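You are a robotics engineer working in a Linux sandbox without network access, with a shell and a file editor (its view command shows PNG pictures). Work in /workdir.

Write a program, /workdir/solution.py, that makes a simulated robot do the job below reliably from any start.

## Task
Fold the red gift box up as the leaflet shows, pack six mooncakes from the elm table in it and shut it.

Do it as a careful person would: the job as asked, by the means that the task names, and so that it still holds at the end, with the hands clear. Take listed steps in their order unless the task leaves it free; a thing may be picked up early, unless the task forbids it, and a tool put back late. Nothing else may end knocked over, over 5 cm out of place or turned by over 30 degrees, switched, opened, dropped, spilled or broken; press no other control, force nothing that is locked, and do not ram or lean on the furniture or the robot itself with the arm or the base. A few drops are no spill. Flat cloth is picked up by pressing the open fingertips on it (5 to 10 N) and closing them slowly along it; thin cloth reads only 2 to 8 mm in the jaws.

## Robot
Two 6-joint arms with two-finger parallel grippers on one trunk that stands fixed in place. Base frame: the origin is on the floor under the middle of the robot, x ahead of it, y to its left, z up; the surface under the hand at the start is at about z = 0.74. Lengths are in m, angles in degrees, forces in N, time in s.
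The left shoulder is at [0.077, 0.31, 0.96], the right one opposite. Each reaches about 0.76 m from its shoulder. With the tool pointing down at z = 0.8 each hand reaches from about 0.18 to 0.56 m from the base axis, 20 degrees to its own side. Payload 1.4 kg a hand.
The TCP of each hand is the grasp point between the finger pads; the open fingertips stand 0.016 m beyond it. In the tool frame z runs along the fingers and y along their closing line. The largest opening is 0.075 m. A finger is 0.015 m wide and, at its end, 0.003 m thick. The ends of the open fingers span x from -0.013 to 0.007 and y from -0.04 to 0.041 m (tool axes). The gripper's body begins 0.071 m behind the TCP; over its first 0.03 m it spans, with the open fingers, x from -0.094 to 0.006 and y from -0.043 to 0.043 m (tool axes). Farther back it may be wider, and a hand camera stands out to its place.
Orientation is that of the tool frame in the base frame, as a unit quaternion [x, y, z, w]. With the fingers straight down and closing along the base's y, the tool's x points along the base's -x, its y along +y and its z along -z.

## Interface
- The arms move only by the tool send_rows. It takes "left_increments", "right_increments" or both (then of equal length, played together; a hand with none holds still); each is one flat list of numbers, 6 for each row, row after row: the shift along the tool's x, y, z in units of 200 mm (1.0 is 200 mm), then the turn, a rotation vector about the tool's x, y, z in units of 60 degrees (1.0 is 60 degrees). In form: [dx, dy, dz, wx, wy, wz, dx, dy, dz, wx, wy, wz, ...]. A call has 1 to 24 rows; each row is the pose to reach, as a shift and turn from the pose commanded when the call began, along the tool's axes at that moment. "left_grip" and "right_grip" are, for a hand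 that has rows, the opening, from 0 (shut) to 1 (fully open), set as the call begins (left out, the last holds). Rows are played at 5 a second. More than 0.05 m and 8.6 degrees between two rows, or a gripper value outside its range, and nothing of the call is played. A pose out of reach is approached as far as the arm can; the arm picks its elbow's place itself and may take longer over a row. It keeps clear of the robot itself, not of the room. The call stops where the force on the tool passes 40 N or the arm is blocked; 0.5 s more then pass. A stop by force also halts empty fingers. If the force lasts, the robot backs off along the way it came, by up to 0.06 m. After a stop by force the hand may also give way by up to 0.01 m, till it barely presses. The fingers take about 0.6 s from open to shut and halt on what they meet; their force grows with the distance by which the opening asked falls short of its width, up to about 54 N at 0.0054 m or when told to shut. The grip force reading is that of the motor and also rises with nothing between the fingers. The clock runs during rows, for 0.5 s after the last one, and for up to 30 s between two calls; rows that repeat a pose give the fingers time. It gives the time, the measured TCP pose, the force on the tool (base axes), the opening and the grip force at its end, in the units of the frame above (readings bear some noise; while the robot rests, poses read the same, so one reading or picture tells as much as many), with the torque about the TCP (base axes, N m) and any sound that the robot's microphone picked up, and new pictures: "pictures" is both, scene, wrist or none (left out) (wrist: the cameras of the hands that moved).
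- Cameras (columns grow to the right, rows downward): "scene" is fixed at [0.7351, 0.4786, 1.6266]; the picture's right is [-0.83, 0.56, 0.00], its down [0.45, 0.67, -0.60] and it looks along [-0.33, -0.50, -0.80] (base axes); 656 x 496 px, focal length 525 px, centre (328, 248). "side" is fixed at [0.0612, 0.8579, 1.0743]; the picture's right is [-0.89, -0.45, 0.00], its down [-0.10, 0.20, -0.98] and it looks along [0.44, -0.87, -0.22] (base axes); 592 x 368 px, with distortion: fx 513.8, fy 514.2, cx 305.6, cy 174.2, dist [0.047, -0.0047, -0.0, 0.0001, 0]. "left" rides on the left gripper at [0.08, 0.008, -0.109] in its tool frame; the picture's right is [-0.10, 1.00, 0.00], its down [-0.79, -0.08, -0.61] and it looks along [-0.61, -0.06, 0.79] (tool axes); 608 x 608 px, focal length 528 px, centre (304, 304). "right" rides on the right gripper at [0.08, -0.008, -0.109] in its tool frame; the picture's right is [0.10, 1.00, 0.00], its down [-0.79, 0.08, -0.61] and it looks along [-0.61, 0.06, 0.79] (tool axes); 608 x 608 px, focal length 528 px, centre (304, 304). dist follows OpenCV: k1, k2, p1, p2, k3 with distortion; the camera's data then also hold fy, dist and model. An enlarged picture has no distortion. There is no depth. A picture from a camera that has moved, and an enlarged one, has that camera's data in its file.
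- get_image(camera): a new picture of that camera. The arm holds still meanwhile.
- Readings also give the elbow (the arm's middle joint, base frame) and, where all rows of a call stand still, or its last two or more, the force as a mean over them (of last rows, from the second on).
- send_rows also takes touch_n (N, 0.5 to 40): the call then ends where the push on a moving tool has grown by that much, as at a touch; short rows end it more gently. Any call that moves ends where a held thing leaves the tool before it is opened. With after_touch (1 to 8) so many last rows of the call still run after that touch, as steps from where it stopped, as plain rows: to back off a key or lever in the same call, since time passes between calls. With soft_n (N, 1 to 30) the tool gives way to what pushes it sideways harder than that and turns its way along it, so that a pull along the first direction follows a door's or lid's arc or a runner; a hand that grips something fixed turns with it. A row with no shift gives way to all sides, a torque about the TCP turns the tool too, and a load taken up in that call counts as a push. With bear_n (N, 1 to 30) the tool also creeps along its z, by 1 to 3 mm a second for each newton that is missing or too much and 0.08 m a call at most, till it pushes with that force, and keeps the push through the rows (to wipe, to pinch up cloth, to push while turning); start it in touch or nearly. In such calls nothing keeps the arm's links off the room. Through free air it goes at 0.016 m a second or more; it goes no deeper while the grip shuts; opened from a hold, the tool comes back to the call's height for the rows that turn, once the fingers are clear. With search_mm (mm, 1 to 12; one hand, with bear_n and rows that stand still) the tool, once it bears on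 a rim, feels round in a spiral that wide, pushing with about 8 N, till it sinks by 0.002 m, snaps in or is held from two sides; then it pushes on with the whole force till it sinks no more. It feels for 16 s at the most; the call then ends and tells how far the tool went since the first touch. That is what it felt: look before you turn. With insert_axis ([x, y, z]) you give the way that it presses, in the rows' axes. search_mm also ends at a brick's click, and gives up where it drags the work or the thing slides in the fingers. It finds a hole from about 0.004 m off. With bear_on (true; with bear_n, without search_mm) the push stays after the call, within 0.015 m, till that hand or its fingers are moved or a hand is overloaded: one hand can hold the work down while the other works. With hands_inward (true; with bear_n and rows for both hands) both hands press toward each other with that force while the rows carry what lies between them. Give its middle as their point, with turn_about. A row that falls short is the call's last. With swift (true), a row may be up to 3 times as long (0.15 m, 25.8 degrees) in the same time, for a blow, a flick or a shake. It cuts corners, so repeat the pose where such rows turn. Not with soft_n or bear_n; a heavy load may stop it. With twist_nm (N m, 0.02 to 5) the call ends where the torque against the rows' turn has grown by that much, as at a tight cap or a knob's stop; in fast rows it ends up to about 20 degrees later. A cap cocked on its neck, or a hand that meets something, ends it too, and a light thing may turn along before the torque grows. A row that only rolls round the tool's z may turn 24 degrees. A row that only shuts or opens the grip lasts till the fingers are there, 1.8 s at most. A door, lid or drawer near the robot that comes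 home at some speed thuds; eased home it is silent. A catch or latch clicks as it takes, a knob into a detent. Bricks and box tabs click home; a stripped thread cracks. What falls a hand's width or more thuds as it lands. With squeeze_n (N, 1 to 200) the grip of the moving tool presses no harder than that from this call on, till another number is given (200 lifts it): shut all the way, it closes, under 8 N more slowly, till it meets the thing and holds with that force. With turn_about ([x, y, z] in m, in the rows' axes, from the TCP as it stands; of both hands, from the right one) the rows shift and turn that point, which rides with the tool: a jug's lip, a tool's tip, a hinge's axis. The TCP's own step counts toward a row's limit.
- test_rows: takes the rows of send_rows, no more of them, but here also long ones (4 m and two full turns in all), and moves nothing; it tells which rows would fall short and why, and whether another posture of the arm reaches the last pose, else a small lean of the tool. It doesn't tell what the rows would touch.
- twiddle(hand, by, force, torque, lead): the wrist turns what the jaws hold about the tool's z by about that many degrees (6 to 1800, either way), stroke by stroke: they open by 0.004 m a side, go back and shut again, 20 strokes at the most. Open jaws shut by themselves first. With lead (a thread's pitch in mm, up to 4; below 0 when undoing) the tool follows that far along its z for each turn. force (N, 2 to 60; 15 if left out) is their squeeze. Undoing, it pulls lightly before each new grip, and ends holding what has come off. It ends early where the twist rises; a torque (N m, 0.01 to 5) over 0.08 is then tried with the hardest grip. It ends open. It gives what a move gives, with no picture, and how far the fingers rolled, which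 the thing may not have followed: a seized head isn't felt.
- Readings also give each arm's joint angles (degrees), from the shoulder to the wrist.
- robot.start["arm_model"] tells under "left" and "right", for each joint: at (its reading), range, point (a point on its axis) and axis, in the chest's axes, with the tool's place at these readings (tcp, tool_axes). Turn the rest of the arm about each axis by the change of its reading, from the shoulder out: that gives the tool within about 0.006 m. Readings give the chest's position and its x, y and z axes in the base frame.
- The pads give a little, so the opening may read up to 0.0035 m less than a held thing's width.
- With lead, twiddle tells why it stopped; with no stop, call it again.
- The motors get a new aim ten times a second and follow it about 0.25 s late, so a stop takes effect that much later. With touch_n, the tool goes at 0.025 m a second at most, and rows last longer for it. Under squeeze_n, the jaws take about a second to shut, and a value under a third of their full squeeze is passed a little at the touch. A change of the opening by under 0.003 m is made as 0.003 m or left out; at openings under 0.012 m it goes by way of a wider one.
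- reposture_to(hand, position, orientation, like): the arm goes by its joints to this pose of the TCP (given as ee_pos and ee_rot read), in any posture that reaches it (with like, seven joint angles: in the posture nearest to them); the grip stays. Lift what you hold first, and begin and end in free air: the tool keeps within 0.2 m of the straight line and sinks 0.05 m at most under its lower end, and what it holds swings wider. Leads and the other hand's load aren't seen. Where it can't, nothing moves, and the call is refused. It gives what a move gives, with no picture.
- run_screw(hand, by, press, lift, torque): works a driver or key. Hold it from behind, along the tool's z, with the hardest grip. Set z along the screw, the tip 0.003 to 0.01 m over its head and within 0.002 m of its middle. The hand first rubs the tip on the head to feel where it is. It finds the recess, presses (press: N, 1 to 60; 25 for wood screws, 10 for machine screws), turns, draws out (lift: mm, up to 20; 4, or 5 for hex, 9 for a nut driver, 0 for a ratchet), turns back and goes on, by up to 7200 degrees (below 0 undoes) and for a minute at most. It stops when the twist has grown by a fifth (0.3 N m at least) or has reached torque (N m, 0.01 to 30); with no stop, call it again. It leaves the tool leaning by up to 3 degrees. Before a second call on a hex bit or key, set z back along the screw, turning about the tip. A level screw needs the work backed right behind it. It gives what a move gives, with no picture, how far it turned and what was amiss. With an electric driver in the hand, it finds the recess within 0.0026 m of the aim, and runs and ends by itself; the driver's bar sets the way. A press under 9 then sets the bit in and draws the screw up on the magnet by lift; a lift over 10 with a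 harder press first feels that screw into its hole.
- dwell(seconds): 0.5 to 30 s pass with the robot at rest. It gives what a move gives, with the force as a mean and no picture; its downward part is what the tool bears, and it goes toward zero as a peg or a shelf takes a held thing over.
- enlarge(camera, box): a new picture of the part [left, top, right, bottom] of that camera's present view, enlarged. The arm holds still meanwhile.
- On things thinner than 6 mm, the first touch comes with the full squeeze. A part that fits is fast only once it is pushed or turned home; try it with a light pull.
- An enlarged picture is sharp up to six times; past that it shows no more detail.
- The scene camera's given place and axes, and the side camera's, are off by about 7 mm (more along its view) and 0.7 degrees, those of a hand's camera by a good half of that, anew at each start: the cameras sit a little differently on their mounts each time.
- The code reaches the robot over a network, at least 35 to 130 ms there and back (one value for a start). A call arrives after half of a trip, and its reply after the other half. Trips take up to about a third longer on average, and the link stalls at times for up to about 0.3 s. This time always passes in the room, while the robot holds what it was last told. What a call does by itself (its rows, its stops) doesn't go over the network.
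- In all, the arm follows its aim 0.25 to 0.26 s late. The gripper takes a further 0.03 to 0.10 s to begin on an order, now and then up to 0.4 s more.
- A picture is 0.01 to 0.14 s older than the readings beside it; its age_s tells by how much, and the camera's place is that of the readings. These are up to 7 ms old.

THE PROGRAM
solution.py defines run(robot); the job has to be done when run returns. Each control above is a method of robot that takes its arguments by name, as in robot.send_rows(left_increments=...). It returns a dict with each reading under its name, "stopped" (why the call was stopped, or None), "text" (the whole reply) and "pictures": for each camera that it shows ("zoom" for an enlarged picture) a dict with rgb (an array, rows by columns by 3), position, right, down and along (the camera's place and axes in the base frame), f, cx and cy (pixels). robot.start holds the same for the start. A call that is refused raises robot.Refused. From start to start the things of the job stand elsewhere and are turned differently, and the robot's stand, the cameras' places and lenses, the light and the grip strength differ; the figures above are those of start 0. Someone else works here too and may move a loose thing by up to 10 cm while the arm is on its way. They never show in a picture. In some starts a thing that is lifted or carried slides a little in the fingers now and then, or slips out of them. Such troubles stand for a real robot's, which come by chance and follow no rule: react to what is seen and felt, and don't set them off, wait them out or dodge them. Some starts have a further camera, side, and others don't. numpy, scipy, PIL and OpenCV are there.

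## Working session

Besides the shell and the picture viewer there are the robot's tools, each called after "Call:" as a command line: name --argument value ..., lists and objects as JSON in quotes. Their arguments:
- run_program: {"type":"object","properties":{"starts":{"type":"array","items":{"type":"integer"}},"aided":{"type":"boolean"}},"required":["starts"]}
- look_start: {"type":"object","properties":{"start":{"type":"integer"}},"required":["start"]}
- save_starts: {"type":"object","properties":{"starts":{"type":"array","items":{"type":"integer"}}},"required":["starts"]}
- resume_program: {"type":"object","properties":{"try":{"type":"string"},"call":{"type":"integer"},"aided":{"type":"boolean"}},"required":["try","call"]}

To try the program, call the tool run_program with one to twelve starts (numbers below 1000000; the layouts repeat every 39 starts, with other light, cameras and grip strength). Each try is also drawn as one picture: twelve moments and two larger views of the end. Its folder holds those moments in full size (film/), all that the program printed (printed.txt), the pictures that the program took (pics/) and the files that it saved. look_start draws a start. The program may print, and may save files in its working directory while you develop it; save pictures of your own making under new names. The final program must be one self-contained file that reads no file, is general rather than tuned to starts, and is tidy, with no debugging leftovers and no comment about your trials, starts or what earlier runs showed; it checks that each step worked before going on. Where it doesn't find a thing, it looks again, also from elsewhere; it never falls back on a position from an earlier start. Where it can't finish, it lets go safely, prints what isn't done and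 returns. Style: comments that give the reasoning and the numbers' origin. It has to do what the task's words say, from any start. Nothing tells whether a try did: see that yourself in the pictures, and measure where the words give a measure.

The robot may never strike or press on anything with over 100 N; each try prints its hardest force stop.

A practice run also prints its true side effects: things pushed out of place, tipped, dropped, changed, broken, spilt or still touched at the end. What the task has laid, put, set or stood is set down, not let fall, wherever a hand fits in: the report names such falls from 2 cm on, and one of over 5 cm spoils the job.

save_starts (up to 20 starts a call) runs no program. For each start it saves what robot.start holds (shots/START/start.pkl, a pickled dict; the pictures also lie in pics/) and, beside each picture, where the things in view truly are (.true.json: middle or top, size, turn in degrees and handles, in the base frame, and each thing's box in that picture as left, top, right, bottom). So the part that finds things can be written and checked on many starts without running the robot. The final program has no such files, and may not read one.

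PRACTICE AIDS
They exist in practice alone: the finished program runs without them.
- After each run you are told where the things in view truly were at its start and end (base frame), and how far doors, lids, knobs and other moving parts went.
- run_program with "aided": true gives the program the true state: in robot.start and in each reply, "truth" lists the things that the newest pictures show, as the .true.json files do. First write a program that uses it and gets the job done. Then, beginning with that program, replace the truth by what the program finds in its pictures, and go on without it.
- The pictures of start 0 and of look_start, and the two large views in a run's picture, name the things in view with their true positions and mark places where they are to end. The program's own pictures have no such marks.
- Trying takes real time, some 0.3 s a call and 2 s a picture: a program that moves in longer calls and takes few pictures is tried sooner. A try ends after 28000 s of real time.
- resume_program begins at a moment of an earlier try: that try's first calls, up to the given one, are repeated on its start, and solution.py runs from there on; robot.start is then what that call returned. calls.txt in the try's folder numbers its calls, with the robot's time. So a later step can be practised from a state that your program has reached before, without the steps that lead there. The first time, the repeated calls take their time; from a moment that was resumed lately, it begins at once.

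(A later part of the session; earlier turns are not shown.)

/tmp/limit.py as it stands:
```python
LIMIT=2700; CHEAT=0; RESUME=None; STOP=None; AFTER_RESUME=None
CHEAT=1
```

```bash
cd /workdir && cat src/7_main.py && cat dev/harness.py dev/dog.py
```

```text
# ------------------------------------------------------------------------------------------------
# The job.

GOES = 5        # at any one step
GOOD = 0.45     # a plan that scores less is a reason to move the box first


def next_task(cell):
    """The first of the leaflet's steps that the creases show to be undone; None when the box is shut."""
    folds, goes = cell.belief.folds, cell.goes

    def short(name, wanted, enough):
        """After two goes at a crease, a smaller angle has to do."""
        return folds[name] < (wanted if goes[name] < 2 else enough)

    opening = 180 - folds["back"] - folds["lid"]
    if not front_is_rolled(folds):
        if min(folds["side", s] for s in (NEAR, FAR)) < 12:
            return RaiseSides(cell)
        for name in (("side", NEAR), ("side", FAR)):
            if short(name, 84, 78):
                return FoldSide(cell, name)
        for s, (ear, wanted, enough) in ((s, end) for end in (("back ear", 81, 72), ("front ear", 72, 55)) for s in (NEAR, FAR)):
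            if short((ear, s), wanted, enough):
                return FoldEar(cell, (ear, s))
        return CreaseRim(cell) if folds["rim"] + folds["inner"] < 35 else RollFront(cell)
    if cell.clicks < 2 and goes["LockFront"] < 3:
        return LockFront(cell)
    if opening < 15 and len(cell.room.packed) >= len(SPOTS):
        return PressLid(cell) if opening > 4 or not goes["PressLid"] else None
    if opening > 150 and not cell.room.packed and folds["flap"] < 30:
        return LiftLid(cell)
    for name in (("wing", FAR), ("wing", NEAR)):
        if short(name, 81, 72):
            return FoldWing(cell, name)
    if short("flap", 56, 45):
        return FoldFlap(cell)
    return Pack(cell) if len(cell.room.packed) < len(SPOTS) else ShutLid(cell)


def advance(cell, task):
    """Do a task, or move the box if the task has too little room where the box stands."""
    goes, (score, way, aid) = cell.goes, task.plan(cell.belief.box)
    if score < GOOD - 0.1 * goes["moves", task.name] and goes["moves", task.name] < 5 and not isinstance(task, Pack):
        move = better_place(cell, task, score)
        if move:
            goes["moves", task.name] += 1
            task, (score, way, aid) = move
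    goes[task.name] += 1
    if score < -0.8:
        raise Trouble("no way is free")
    try:
        task.do(way, aid)
    except Trouble:
        task.blame(way, aid)
        raise


def run(robot):
    cell = Cell(robot)
    try:
        cell.calibrate()
        for _ in range(70):
            task = next_task(cell)
            if task is None:
                return
            if cell.goes[task.name] >= GOES:
                raise Trouble(f"{task.name} doesn't work out")
            try:
                advance(cell, task)
            except Trouble as trouble:
                print(f"{task.name}: {trouble}")
                cell.back_off()
            if cell.clicks >= 2:
                cell.belief.fix(LOCKED)
            cell.look()
        raise Trouble("it takes too many steps")
    except Trouble as trouble:
        cell.back_off()
        print(f"Not done: {trouble}.")
# ---- dev harness (appended after src). Needs LIMIT, CHEAT, RESUME, STOP from /tmp/limit.py
import pickle, time, os, traceback, sys
np.set_printoptions(precision=1,suppress=True,linewidth=220)
TRUE={'front wall':'front','wall top':'rim','inner wall':'inner','back wall':'back','lid':'lid','lid flap':'flap'}
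for _w,_s in (('right',NEAR),('left',FAR)):
    for _a,_b in (('side','side'),('front ear','front ear'),('back ear','back ear'),('lid wing','wing')): TRUE[_w+' '+_a]=(_b,_s)
def sn(n): return n.replace('cake ','c') if isinstance(n,str) else ''.join(w[0] for w in n[0].split())+'NF'[n[1]<0]
AB={n:(n[:2] if isinstance(n,str) else sn(n)) for n in CREASES}
class Dv: n=0; t=0; now={}; fresh={}; box=None; tilt=0; cakes=[]; views=[]; t0=time.time(); shown={}; task=''; steps=0
_out=open('out.txt','w'); _log=open('calls.log','w')
def say(*a):
    s=' '.join(map(str,a)).replace('np.float64','')
    print(s,file=_out,flush=True); print('## '+s,file=_log,flush=True)
_print=print
def take_truth(r):
    Dv.fresh={}
    for t in r.get('truth') or []:
        if t['name']=='red gift box': Dv.box=on_table(*t['centre'][:2],t['yaw']); Dv.tilt=t.get('tilt',0)
        if 'now' in t and t['name'][13:] in TRUE: Dv.fresh[TRUE[t['name'][13:]]]=t['now']
    Dv.now.update(Dv.fresh)
    if r.get('truth'): Dv.cakes=[t['centre'] for t in r['truth'] if t['name']=='mooncake']
def fs(f): return ' '.join('%s%.0f'%(AB[n],f[n]) for n in CREASES if abs(f.get(n,0))>1.5)
_call=Cell.call
def call(c,name,**a):
    Dv.n+=1
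    try: r=_call(c,name,**a)
    except Trouble as e: say('   REFUSED',Dv.n,e); raise
    Dv.t=r.get('time',Dv.t); take_truth(r); Dv.last=r
    if name=='send_rows':
        L=[]
        for s in SIDES:
            if s+'_increments' in a:
                T=c.tip(s); L.append('%s[%d] %s w%.0f F%s'%(s[0],len(a[s+'_increments'])//6,(T[:3,3]*1000).round(),c.hands[s].width*1000,(np.array(r[s+'_ft_force'])@c.belief.box[:3,:3]).round()))
        ch={n:v for n,v in Dv.fresh.items() if abs(v-Dv.shown.get(n,0))>1.5}; Dv.shown.update(ch)
        bx=''
        if Dv.box is not None:
            D=inverse(c.belief.box)@Dv.box; bx='B(%.0f,%.0f,%.0f%s)'%(D[0,3]*1000,D[1,3]*1000,yaw_of(D),' t%d'%Dv.tilt if Dv.tilt else '')
        print(Dv.n,'%.0f'%Dv.t,*L,bx,' '.join('%s%.0f'%(AB[n],v) for n,v in ch.items()),r['stopped'] or '',r.get('heard') or '',file=_log,flush=True)
        short=[v for k,v in r.items() if 'out of reach' in k]
        if r['stopped'] or short or r.get('heard'): say('   call',Dv.n,(r['stopped'] or '')[:110],str(short)[:170] if short else '',r.get('heard') or '')
    else: print(Dv.n,'%.0f'%Dv.t,name,a if name!='enlarge' else '',fs(Dv.fresh) if name=='dwell' else '',file=_log,flush=True)
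    return r
Cell.call=call
_vinit=View.__init__
def vinit(v,picture,hands,name):
    _vinit(v,picture,hands,name); v.raw=dict(call=Dv.n,name=name,picture={k:x for k,x in picture.items() if k!='rgb'},hands={s:dict(read=h.read,q=h.q,width=h.width) for s,h in hands.items()},truth=dict(box=Dv.box,fresh=dict(Dv.fresh),now=dict(Dv.now),cakes=Dv.cakes))
    Dv.views.append(v)
View.__init__=vinit
def record(kind,c,before):
    os.makedirs('rec',exist_ok=True)
    pickle.dump(dict(kind=kind,task=Dv.task,before=before,after=(c.belief.x,c.belief.P),room=dict(vars(c.room)),start=Dv.start,views=[dict(v.raw,png=cv2.imencode('.png',v.rgb,[cv2.IMWRITE_PNG_COMPRESSION,1])[1]) for v in Dv.views]),open('rec/%04d_%s.pkl'%(Dv.n,kind),'wb')); Dv.views=[]
def compare(c,fresh):
    if Dv.box is None: return '',False
    D=inverse(Dv.box)@c.belief.box; f=c.belief.folds
    bad={n:f[n]-v for n,v in fresh.items() if abs(f[n]-v)>4}
    return 'err(%.0f,%.0f,%.1f) '%(D[0,3]*1000,D[1,3]*1000,yaw_of(D))+' '.join('%s%+.0f'%(AB[n],v) for n,v in bad.items()), length(D[:2,3])>.02 or abs(yaw_of(D))>5 or any(abs(v)>12 for v in bad.values())
def checkpoint(c):
    os.makedirs('cp',exist_ok=True)
    pickle.dump(dict(n=Dv.n,x=c.belief.x,P=c.belief.P,room=dict(vars(c.room)),hands={s:{k:v for k,v in vars(h).items() if k!='chain'} for s,h in c.hands.items()},
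        rest={k:v for k,v in vars(c).items() if k not in ('robot','hands','belief','room','scene')},start=Dv.start,scene=Dv.scene,now=Dv.now),open('cp/%d.pkl'%Dv.n,'wb'))
def watched(name):
    f=getattr(Cell,name)
    def g(c,*a,**k):
        before=c.belief.x.copy(),c.belief.P.copy(); Dv.views=[]; t=time.process_time(); err=None
        try: res=f(c,*a,**k)
        except Trouble as e: err=e
        fresh={}
        for v in Dv.views: fresh.update(v.raw['truth']['fresh'])
        nv=len(Dv.views); record(name,c,before); text,bad=compare(c,fresh)
        if name!='glance' and Dv.box is not None:
            stale={n:v for n,v in Dv.now.items() if n not in fresh and abs(c.belief.folds[n]-v)>12}
            if stale: text+=' STALE? '+' '.join('%s=%.0f'%(AB[n],c.belief.folds[n]) for n in stale); bad=True; fresh.update(stale)
        if name=='glance':
            print('## glance',a,text,err or '',file=_log,flush=True)
        else:
            say('  %s@%d t=%.0f v%d %.1fs'%(name,Dv.n,Dv.t,nv,time.process_time()-t),'B(%.3f,%.3f,%.0f)'%(*c.belief.box[:2,3],yaw_of(c.belief.box)%360),fs(Dv.now if Dv.box is not None else c.belief.folds),'|',text,'VISION FAIL' if bad or err else '', 'cakes %d+%d'%(len(c.room.loose),len(c.room.packed)))
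            if CHEAT and (bad or err) and Dv.box is not None:
                c.belief.box=Dv.box; c.belief.expect(fresh); err=None; res=None
            if not err: checkpoint(c)
        if err: raise err
        return res
    setattr(Cell,name,g)
for _n in ('look','glance','calibrate'): watched(_n)
def _subs(c):
    for s in c.__subclasses__(): yield s; yield from _subs(s)
def _wrapdo(C):
    f=C.__dict__['do']
    def do(s,way,aid):
        Dv.task=s.name; w=way if isinstance(way,Way) else way[1]
        if STOP and STOP(s,Dv): say('STOP before',s.name); raise SystemExit
        Dv.steps+=1
        say('%s@%d'%(sn(s.name),Dv.n),'%.2f'%getattr(s,'planned',9),w.side,w.how,aid.how if aid else '',('-> (%.2f,%.2f,%.0f)'%(*s.goal[:2,3],yaw_of(s.goal)%360)) if hasattr(s,'goal') else '','[real %.0f cpu %.0f]'%(time.time()-Dv.t0,time.process_time()))
        try: return f(s,way,aid)
        except Trouble as e: say('  TROUBLE@%d'%Dv.n,str(e)[:160],'in',[fr.name+':%d'%fr.lineno for fr in traceback.extract_tb(e.__traceback__)][1:4]); raise
    C.do=do
def _wrapplan(C):
    f=C.__dict__['plan']
    def plan(s,box,*a,**k):
        r=f(s,box,*a,**k)
        if np.allclose(box,s.cell.belief.box): s.planned=r[0]
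        return r
    C.plan=plan
for _C in [Task]+list(_subs(Task)):
    if 'do' in _C.__dict__: _wrapdo(_C)
    if 'plan' in _C.__dict__: _wrapplan(_C)
_init=Cell.__init__
def cinit(c,robot):
    if not RESUME:
        Dv.start={k:v for k,v in robot.start.items() if k not in ('pictures','truth','text')}; Dv.scene=robot.start['pictures']['scene']; take_truth(robot.start)
        return _init(c,robot)
    cp=pickle.load(open(RESUME,'rb')); Dv.n,Dv.start,Dv.scene,Dv.now=cp['n'],cp['start'],cp['scene'],cp['now']; start=cp['start']; c.robot=robot
    chest=pose(np.transpose(start["chest axes"]),start["chest position"])
    c.hands={s:Hand(s,Chain(start["arm_model"][s],chest),start) for s in SIDES}
    for s in SIDES: vars(c.hands[s]).update(cp['hands'][s])
    c.belief,c.room=Belief(),Room(); c.belief.x,c.belief.P=cp['x'],cp['P']; vars(c.room).update(cp['room']); vars(c).update(cp['rest']); c.scene=View(cp['scene'],c.hands,'scene')
    Cell.calibrate=lambda c:None
    if AFTER_RESUME: AFTER_RESUME(c)
Cell.__init__=cinit
_run=run
def run(robot):
    try: _run(robot); say('END')
    except SystemExit: pass
    except Exception: say(traceback.format_exc()); raise
    finally: say('[sim %.0f calls %d real %.0f cpu %.0f rss %d]'%(Dv.t,Dv.n,time.time()-Dv.t0,time.process_time(),__import__('resource').getrusage(0).ru_maxrss//1024))
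import threading as _th, time as _tm, os as _os, sys as _sys, faulthandler as _fh
def _dog(limit):
    t0=_tm.time()
    while True:
        _tm.sleep(5)
        if _tm.time()-t0>limit or _tm.process_time()>max(120,limit/6):
            with open('dog.txt','w') as f: _fh.dump_traceback(f)
            _os._exit(1)
_th.Thread(target=_dog,args=(LIMIT,),daemon=True).start()
```

```bash
cd /workdir && sed -n 1,460p src/6_steps.py
```

```text
# ------------------------------------------------------------------------------------------------
# Taking hold of card. A crease is stiff up to some 25 degrees and soft beyond. Let go, it springs
# back to about 0.58 of the angle at which it was held, if that lasted 8 s or more; so a panel that
# is to stand square by itself is held near 147 degrees.

FLAT = np.eye(4)
SETTING = 9
OVER = 147
PANEL_LENGTH = {"side": 41.1 * MM, "inner": 40.1 * MM, "flap": 32.5 * MM}
SLANTS, FLIPS = (0, -20, 20, -35, 35, -50, 50), (1, -1)
AZIMUTHS = range(0, 360, 30)
FRONT, LID = ("front", "rim", "inner"), ("back", "lid", "flap")
# With its tabs in their slots, the front wall holds these creases fast.
LOCKED = {"front": 89.3, "rim": 80, "inner": 99, **{("side", s): 88.3 for s in (NEAR, FAR)},
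          **{("front ear", s): 89.7 for s in (NEAR, FAR)}}


def corner_rise(slant):
    """A slanted finger stands on a corner of its end, so its middle is higher."""
    return 4 * MM * abs(np.sin(np.radians(slant)))


class Bite:
    """A way for the jaws to take a panel: where along its crease, how slanted, and which way round."""

    def __init__(self, name, along, slant, flip):
        self.name, self.along, self.slant, self.flip = name, along, slant, flip
        self.axis = PANELS[name][2]
        self.out = cross(Z, self.axis)
        self.touch = (name, PANELS[name][0])

    def axes(self, slant):
        """The fingers on the flat panel's faces, pointing at its crease."""
        z = turn(Z, slant) @ -self.out
        return np.column_stack([cross(self.flip * Z, z), self.flip * Z, z])

    def held(self, folds, out, floor=FLAT, width=0.004, force=NONE):
        """The panel between the jaws, their tips so far out from the crease."""
        T = floor @ motion_of(self.name, folds) @ pose(self.axes(self.slant), on_panel(self.name, self.along, out))
        return Key(T, width, force, folds=folds, touch=self.touch, floor=floor)

    def edge(self, folds, floor):
        length_of_panel = PANEL_LENGTH[self.name if self.name in PANEL_LENGTH else self.name[0]]
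        return apply(floor @ motion_of(self.name, folds), on_panel(self.name, self.along, length_of_panel, -CARD / 2))

    def lift(self, shape, lean, push, loads):
        """Keys that take a panel off the table; shape gives the carton's folds and floor along the way.

        The outer finger lands beside the free edge and lifts it by friction. The edge hangs on a
        corner of the finger's end, so once there is room below, the hand slants and skews to walk
        that corner under it. Then the card slides in between the fingers.
        """
        clear, keys = 0.024 * 0.2 / self.edge(*shape(0.2))[2], []
        for share, width, depth, slant, skew in (
                (0, 0.07, 0, 0, -6), (0.8 * clear, 0.06, 0, 0, -6), (clear, 0.06, 0, self.slant, -6),
                (clear + 0.06, 0.045, 0, self.slant, 5), (0.6, 0.03, 0, self.slant, 2),
                (1, 0.019, 0, self.slant, 0), (1, 0.019, 0.024, self.slant, 0)):
            folds, floor = shape(share)
            edge = self.edge(folds, floor)
            rise = unit(self.edge(*shape(share + 0.01)) - edge)
            force = push * cross(self.axis, rise) + np.interp(share, [0, 0.4, 1], [0, *loads]) * rise
            R = turn(self.axis, 83 - (lean - 7) * share ** 2) @ turn(self.out, skew * np.sign(self.slant))
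            tip = edge + R @ (width / 2 * Z - (depth - corner_rise(slant)) * self.out)
            keys.append(Key(pose(R @ self.axes(slant), tip), width, force, -self.flip * width / 2 * Y, folds, self.touch, floor))
        beside = keys[0].but(0.012 * self.out, force=-6 * Z)
        return [beside.slack(0.05 * Z), beside, keys[0].but(force=keys[0].force - 4 * Z)] + keys[1:]

    def straddle(self, width, inside, press=8):
        """Both fingertips level with the floor, the inner one bearing on it so far inside the crease."""
        return self.held({self.name: 90}, 0).but(
            self.out * (width / 2 - inside) + (CARD / 2 + 1.25 * corner_rise(self.slant)) * Z,
            width=width, force=-press * Z, at=self.flip * width / 2 * Y, folds={})


LIFT_KEYS = 9
SIDE_HOLD = 0.022  # nearer to the crease, the inner finger would jam in the fold


def take_edge(cell, side, keys):
    """Play a lift and shut the jaws on the card."""
    cell.land(side, keys[1])
    cell.do(side, keys[2], pace=(0.008, 6, 3))
    for key in keys[3:LIFT_KEYS]:
        cell.do(side, key, pace=(0.012, 4, 5), grip=key.width)
    cell.pinch(side, key.but(force=key.force / 2))


def astride(bite, folds):
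    """The open jaws on both sides of a side's crease; the floor has to be pinned only if the side lies low."""
    key = bite.straddle(0.066, 0.012)
    return key if folds[bite.name] < 42 else key.slack(0.018 * Z)


def take_side(cell, side, bite):
    """The outer finger wipes a side upright as the jaws shut. Gives their distance from the crease.

    Up to some 60 degrees the side's edge sticks to the pad and lifts the hand, so the push stays on.
    """
    key = astride(bite, cell.belief.folds)
    if key.force.any():
        cell.land(side, key)
        for width, inside in ((0.04, 0.008), (0.02, 0.006), (0.01, 0.004)):
            key = bite.straddle(width, inside, 12)
            cell.do(side, key, grip=width, hold=2)
    else:
        cell.do(side, key)
        key = bite.held({bite.name: 90}, SIDE_HOLD, force=-2 * Z)
    cell.pinch(side, key)
    return np.clip(cell.tip(side)[2, 3] - CARD / 2, 0.014, 0.032)


def beak(wall, outer, across, force, slant, flip, folds=(), along=0.0):
    """The jaws at the front or back wall, seen from the side, in mm.

    outer is the outer fingertip, out from the box's middle and up; across leads from it to the
    other fingertip, inward and up; the force is inward and up too.
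    """
    s = 1 if wall == "back" else -1
    outer, across = MM * np.array([0, s * outer[0], outer[1]]), MM * np.array([0, -s * across[0], across[1]])
    R = turn(X, angle_about(-s * Y, across, X) + 90 * s) @ Bite(wall, 0, slant, flip).axes(slant)
    T = pose(R, outer + across / 2 + corner_rise(slant) * Z + along * X)
    return Key(T, length(across), (0, -s * force[0], force[1]), folds=folds, touch=FRONT + LID)


def outside(name, out, folds, off=0):
    """The y and z of a point so far out on a panel's outer face and so far off it, all in mm."""
    return apply(motion_of(name, folds), on_panel(name, 0, out * MM, -CARD / 2 - off * MM))[1:] / MM


def pressing(point, tilt, azimuth, roll, width, force, **rest):
    """The fingertips bearing on a level face."""
    R = aim(heading(azimuth, tilt), -heading(azimuth + roll))
    return Key(pose(R, np.asarray(point) + corner_rise(tilt) * Z), width, -force * Z, **rest)


# ------------------------------------------------------------------------------------------------
# The helping hand. The blank weighs next to nothing, so all but the sides need it held down.

class Hold(Task):
    """Both open fingertips bear on card that still lies flat."""

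    def __init__(self, cell, places, force, tilts=(0, 15, 30)):
        super().__init__(cell)
        self.grid, self.force = [places, tilts, AZIMUTHS, (0, 180)], force

    def keys(self, y, *lean):
        key = pressing([0, y, CARD], *lean, 0.06, self.force, touch=("floor",) + FRONT + LID)
        return [key.slack(0.07 * Z), key]

    def cost(self, y, tilt, azimuth, roll):
        return tilt / 300 + (tilt == 0 and roll > 0)

    def take_hold(self, way):
        self.cell.land(way.side, self.keys(*way.how)[1])

    def release(self, way):
        above, key = self.keys(*way.how)
        self.cell.do(way.side, key.slack(), above)

    def leave(self, way, rival):
        self.release(way)
        self.cell.travel({way.side: self.cell.lookouts(way.side, rival.swept)[0]})


class Pin(Hold):
    """The shut fingers bear on the far side, near enough to its crease to keep it flat while the floor tips."""

    def __init__(self, cell):
        super().__init__(cell, (0.045, 0.02, -0.02, -0.045), 16)
        self.grid[1:] = (5, 20, 35), AZIMUTHS, (0, -90, 90)

    def keys(self, y, *lean):
        key = pressing([-0.105, y, CARD], *lean, 0, self.force, touch=("floor", ("side", FAR)),
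                       folds={("side", FAR): RaiseSides.TIPPED}, floor=tipped(RaiseSides.TIPPED))
        return [key.slack(0.05 * Z, folds={}, floor=FLAT), key]

    def cost(self, y, tilt, azimuth, roll):
        return tilt / 300


class Clamp(Hold):
    """The jaws hold the finished front wall, which is stiff, from above."""

    THICKNESS = 9.4 * MM

    def __init__(self, cell):
        Task.__init__(self, cell)
        self.grid = [SLANTS, FLIPS, (0, -0.04, 0.04)]

    def keys(self, slant, flip, along):
        key = beak("front", (83, 26), (24, 0), (0, 0), slant, flip, along=along)
        return [key.but(0.05 * Z), key]

    def cost(self, slant, flip, along):
        return abs(slant) / 300 + 2 * abs(along)

    def take_hold(self, way):
        key = self.keys(*way.how)[1]
        self.cell.do(way.side, key, hold=1)
        self.cell.pinch(way.side, key, self.THICKNESS)

    def release(self, way):
        self.cell.let_go(way.side, self.keys(*way.how)[1], 0.024)


# ------------------------------------------------------------------------------------------------
# The leaflet's steps. Each one says what it expects of the creases; the next look finds the truth.

def tipped(angle):
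    """The floor's motion when it tips about the far side's crease."""
    return spin(HINGES["side", FAR], -angle)


class RaiseSides(Task):
    """Lift the near edge with the far side pinned: that creases both sides, so that fingers get behind them."""

    TIPPED = 52
    grid = [((30, 30), (38, 22)), (0, -0.03, 0.03), (-30, 30), FLIPS]
    together = [(np.s_[:LIFT_KEYS + 1], ALL)]

    def __init__(self, cell):
        super().__init__(cell)
        self.helper = Pin(cell)

    def keys(self, lift, *how):
        near, far, (tilt, lean) = ("side", NEAR), ("side", FAR), lift
        bite = Bite(near, *how)
        eased = bite.held({near: 55}, 0.022)
        return (bite.lift(lambda u: ({near: 5 * u, far: tilt * u}, tipped(tilt * u)), lean, 4, (0.9, 1.5))
                + [bite.held({near: a, far: self.TIPPED}, 0.022, tipped(b)) for a, b in ((20, self.TIPPED), (50, 20), (80, 6))]
                + [bite.held({near: 95}, 0.022, force=-4 * Z), eased, eased.but(back=0.05, width=0.03)])

    def do(self, way, aid):
        cell, side, keys = self.cell, way.side, self.approach(way, aid)
        take_edge(cell, side, keys)
        keys = keys[LIFT_KEYS:]
        cell.do(side, keys[0])
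        cell.wait(5)
        self.helper.leave(aid, way)
        cell.belief.expect({("side", NEAR): 53, ("side", FAR): 28})
        cell.do(side, *keys[1:3])
        cell.do(side, keys[3], pace=SLOW)
        cell.wait(4)
        cell.do(side, keys[4])
        cell.let_go(side, keys[4], 0.03)


class FoldSide(Task):
    """Pinch a side from above and lay it over onto the floor; pressed down, the table takes the reaction.

    A side that leans out holds its front ear up, and the front wall's rim would jam on that.
    """

    grid = [(0, -0.045, 0.045), SLANTS, FLIPS]

    def __init__(self, cell, name):
        self.cell, self.name, self.over = cell, name, OVER + 2 + 2 * min(cell.goes[name], 2)

    def keys(self, *how, out=SIDE_HOLD):
        bite = Bite(self.name, *how)
        start, eased = astride(bite, self.folds), bite.held({self.name: 88}, out + 0.002)
        return ([start.slack((0.065 - start.T[2, 3]) * Z), start]
                + [bite.held({self.name: a}, out, force=-4 * Z) for a in np.linspace(105, self.over, 3)]
                + [eased, eased.but(back=0.05, width=0.03)])

    def cost(self, along, slant, flip):
        return abs(slant) / 400 + abs(along)

    def do(self, way, aid):
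        cell, side = self.cell, way.side
        self.approach(way, aid)
        keys = self.keys(*way.how, out=take_side(cell, side, Bite(self.name, *way.how)))
        # The ears meet the floor before the side is quite over, and stay bent back a little.
        cell.belief.expect({self.name: 87, **{(ear, self.name[1]): -12 for ear in ("front ear", "back ear")
                                              if self.folds[ear, self.name[1]] < 20}})
        cell.do(side, *keys[2:5])
        cell.wait(SETTING)
        cell.do(side, keys[5])
        cell.let_go(side, keys[5], 0.03)


class FoldTab(Task):
    """An ear or a wing: the jaws come round it, shut, turn it over, bring it back to square and open."""

    def do(self, way, aid):
        cell, side, keys = self.cell, way.side, self.approach(way, aid)
        cell.do(side, keys[1], hold=1)
        cell.pinch(side, keys[2])
        cell.belief.expect({self.name: 0.58 * keys[5].folds[self.name]})
        cell.do(side, *keys[3:6], pace=(0.012, 7.5, 12))
        cell.check_grip(side)
        cell.wait(SETTING)
        cell.do(side, keys[6], pace=(0.02, 7.5, 12))
        cell.let_go(side, keys[6], 0.022)
        self.helper.release(aid)


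class FoldEar(FoldTab):
    """The wrist may start part of the way round, with the jaws opened wider, to spare its roll."""

    def __init__(self, cell, name):
        self.cell, self.name = cell, name
        # At a pinch the front wall pushes its ears home as it rises; the back wall would jam on its own.
        self.grid = [(OVER,) if name[0] == "back ear" else (OVER, 135), (0, 12, 24, 36), FLIPS, (0, 18, 34)]
        folds = self.folds
        places = (-0.1, -0.135) * (abs(folds["front"]) < 8) + (0.16, 0.19, 0.22) * (abs(folds["back"] + folds["lid"]) < 8)
        self.helper = Clamp(cell) if front_is_rolled(folds) else Hold(cell, places or (0,), 16)

    def keys(self, over, lean, flip, ahead):
        wall, rest = PANELS[self.name][0], self.folds[self.name]
        bite = Bite(self.name, 0, -self.name[1] * PANELS[self.name][2][0] * (90 - lean), flip)
        # A finger's heel slopes out at 36 degrees. Where it faces the crease, it has to clear the side.
        out = 0.024 + 0.017 * np.tan(np.radians(36 - lean)) * (bite.axes(bite.slant)[:, 0] @ bite.out > 0)

        def at(angle, width=0.004):
            return bite.held({wall: self.folds[wall], self.name: angle}, out, width=width)

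        first, skew = rest + ahead, np.tan(np.radians(ahead))
        start = at(first, 0.028 + 0.03 * skew)
        start = start.but(-flip * start.T[:3, 1] * (out + 0.004) * skew, folds={})
        return ([start.but(back=0.05), start] + [at(a) for a in np.linspace(first, over, 4)]
                + [at(86), at(86, 0.022).but(back=0.05)])

    def cost(self, over, lean, flip, ahead):
        return (OVER - over) / 40 + ahead / 200 + lean / 400


class CreaseRim(Task):
    """Crease the rim before the wall goes up: it is the stiffer of the two creases and would stay flat."""

    sides = ("left",)
    grid = [(12, 20), (0, -0.018, 0.018), (-30, 30), FLIPS]
    together = [(np.s_[:LIFT_KEYS + 1], ALL)]
    # The front, rim and inner creases and the push downward. With the front wall steep, the push
    # bends the rim; then the wall is laid down again over it.
    STAGES = ((70, 10, 9, 8), (78, 20, 18, 16), (78, 32, 20, 20), (66, 44, 18, 18), (45, 62, 16, 12),
              (15, 95, 15, 6), (28, 56, 4, 0))

    def __init__(self, cell):
        super().__init__(cell)
        self.helper = Hold(cell, (0.02, 0.04), 22)

    def keys(self, lean, *how):
        def shape(u):
            return {"front": 58 * u, "rim": 9 * min(u / 0.45, 1), "inner": 7 * min(u / 0.45, 1)}, FLAT

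        bite = Bite("inner", *how)
        keys = [bite.held(dict(zip(FRONT, stage)), 0.024, force=-stage[3] * Z) for stage in self.STAGES]
        return bite.lift(shape, lean, 4.5, (4, 2.5)) + keys + [keys[-1].but(back=0.05, width=0.03)]

    def do(self, way, aid):
        cell, side, keys = self.cell, way.side, self.approach(way, aid)
        take_edge(cell, side, keys)
        keys = keys[LIFT_KEYS:]
        cell.do(side, keys[0], pace=SLOW)
        self.helper.leave(aid, way)
        cell.belief.expect({"front": 23, "rim": 60, "inner": 3})
        for key in keys[1:6]:
            cell.do(side, key, pace=CREEP, hold=1)
        cell.wait(SETTING)
        cell.do(side, keys[6])
        cell.let_go(side, keys[6], 0.03)


class RollFront(Task):
    """The outer finger pushes the front wall upright; the other rides on the inner wall and rolls it down."""

    sides = ("left",)
    grid = [SLANTS[:5], FLIPS]
    # The outer fingertip, the way to the other, the push, and the creases as they then are.
    STAGES = (((162, 65), (27, 36), (0, 0), ()), ((162, 11), (27, 36), (0, 0), ()), ((140, 11), (27, 36), (0, 0), ()),
              ((120, 17), (27, 36), (1, 0), (36, 68, 4)), ((97, 21), (27, 36), (2, 0), (50, 70, 4)),
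              ((85, 24), (27, 36), (5, 0), (70, 65, 4)), ((76, 26), (27, 36), (6, 0), (90, 60, 3)),
              ((76, 26), (36, 27), (4, -1), (90, 75, 4)), ((76, 25), (38, 17), (3, -3), (90, 92, 8)),
              ((76, 23), (37, 10), (3, -4), (90, 95, 25)), ((76, 19), (34, 5), (3, -4), (90, 95, 40)),
              ((76, 15), (26, 1), (2, -3), (90, 92, 62)), ((76, 13), (19, 0), (1, -2), (90, 80, 88)),
              ((77, 13), (13, 0), (0, 0), (90, 70, 108)))

    def __init__(self, cell):
        super().__init__(cell)
        self.helper = Hold(cell, (0.04, 0.058), 19, (0, 15, 30, 42))

    def keys(self, slant, flip):
        return [beak("front", *stage[:3], slant, flip, zip(FRONT, stage[3])) for stage in self.STAGES]

    def cost(self, slant, flip):
        return abs(slant) / 200

    def do(self, way, aid):
        cell, side, keys, extra = self.cell, way.side, self.approach(way, aid), 0
        cell.do(side, *keys[1:3])
        cell.do(side, *keys[3:7], pace=CREEP, hold=2)
        for key, shut in itertools.product(keys[7:], (False, True, True)):
            cell.do(side, key.but(force=key.force - extra * Z), pace=CREEP, grip=key.width if shut else None, hold=1)
            # An ear that stands proud holds the roof up, and with it the hand; that takes more push.
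            extra = np.clip(extra + 500 * (cell.tip(side)[2, 3] - key.T[2, 3] - 0.002), 0, 14)
        cell.belief.expect({**LOCKED, "rim": 72, "inner": 106})
        cell.wait(3)
        cell.let_go(side, keys[-1])
        self.helper.release(aid)


class LockFront(Task):
    """Clamped lightly at the top, the inner wall's tabs stand over their slots; a push drags them in."""

    sides = ("left",)
    grid = [SLANTS[:5], FLIPS, (0, 0.05, -0.05)]

    def keys(self, slant, flip, along):
        key = beak("front", (84, 26), (26, 0), (0, 0), slant, flip, along=along)
        rim = key.but([0, 0.002, 0.018], width=0, force=-18 * Z)
        return [key.but(0.05 * Z), key, key.but(force=-18 * Z), rim.slack(0.012 * Z), rim]

    def cost(self, slant, flip, along):
        return abs(slant) / 200 + abs(along)

    def do(self, way, aid):
        cell, side, (above, key, _, over_rim, rim) = self.cell, way.side, self.approach(way, aid)
        cell.do(side, key, hold=1)
        cell.do(side, key, grip=0, squeeze_n=10, hold=9)
        for force in (6, 12, 18):
            if cell.clicks < 2:
                cell.do(side, key.but(force=-force * Z), pace=(0.004, 3, 3), hold=3)
        cell.do(side, Key(cell.tip(side)), grip=0.014, squeeze_n=FULL_SQUEEZE, hold=4)
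        cell.let_go(side, key)
        if cell.clicks < 2:
            # The tabs are in the slots' mouths by now, so a press on the rim sends them home.
            cell.do(side, over_rim, grip=0, hold=2)
            cell.land(side, rim)
            cell.wait(1)
            cell.do(side, rim.slack(), above)
        if cell.clicks < 2:
            raise Trouble("the tabs haven't clicked")


class LiftLid(Task):
    """Take the flap's edge off the table and pull it up, which creases the lid and the back wall."""

    sides = ("right",)
    grid = [(14, 22), (0, -0.04, 0.04), (-30, 30), FLIPS]

    def __init__(self, cell):
        super().__init__(cell)
        self.helper = Hold(cell, (0.02, 0.035), 26)

    def keys(self, lean, *how):
        def shape(u):
            soft = np.interp(u, [0, 0.6, 1], [0, 1, 0.45])
            return {"back": 50 * u - 12 * soft, "lid": 11 * soft, "flap": 1.5 * soft}, FLAT

        bite = Bite("flap", *how)
        eased = bite.held({"back": 30, "lid": 26}, 0.017)
        return bite.lift(shape, lean, 4, (1.5, 0.5)) + [bite.held({"back": 60, "lid": 25}, 0.017, force=12 * Z),
                                                        eased, eased.but(back=0.05, width=0.03)]

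    def do(self, way, aid):
        cell, side, keys = self.cell, way.side, self.approach(way, aid)
        take_edge(cell, side, keys)
```

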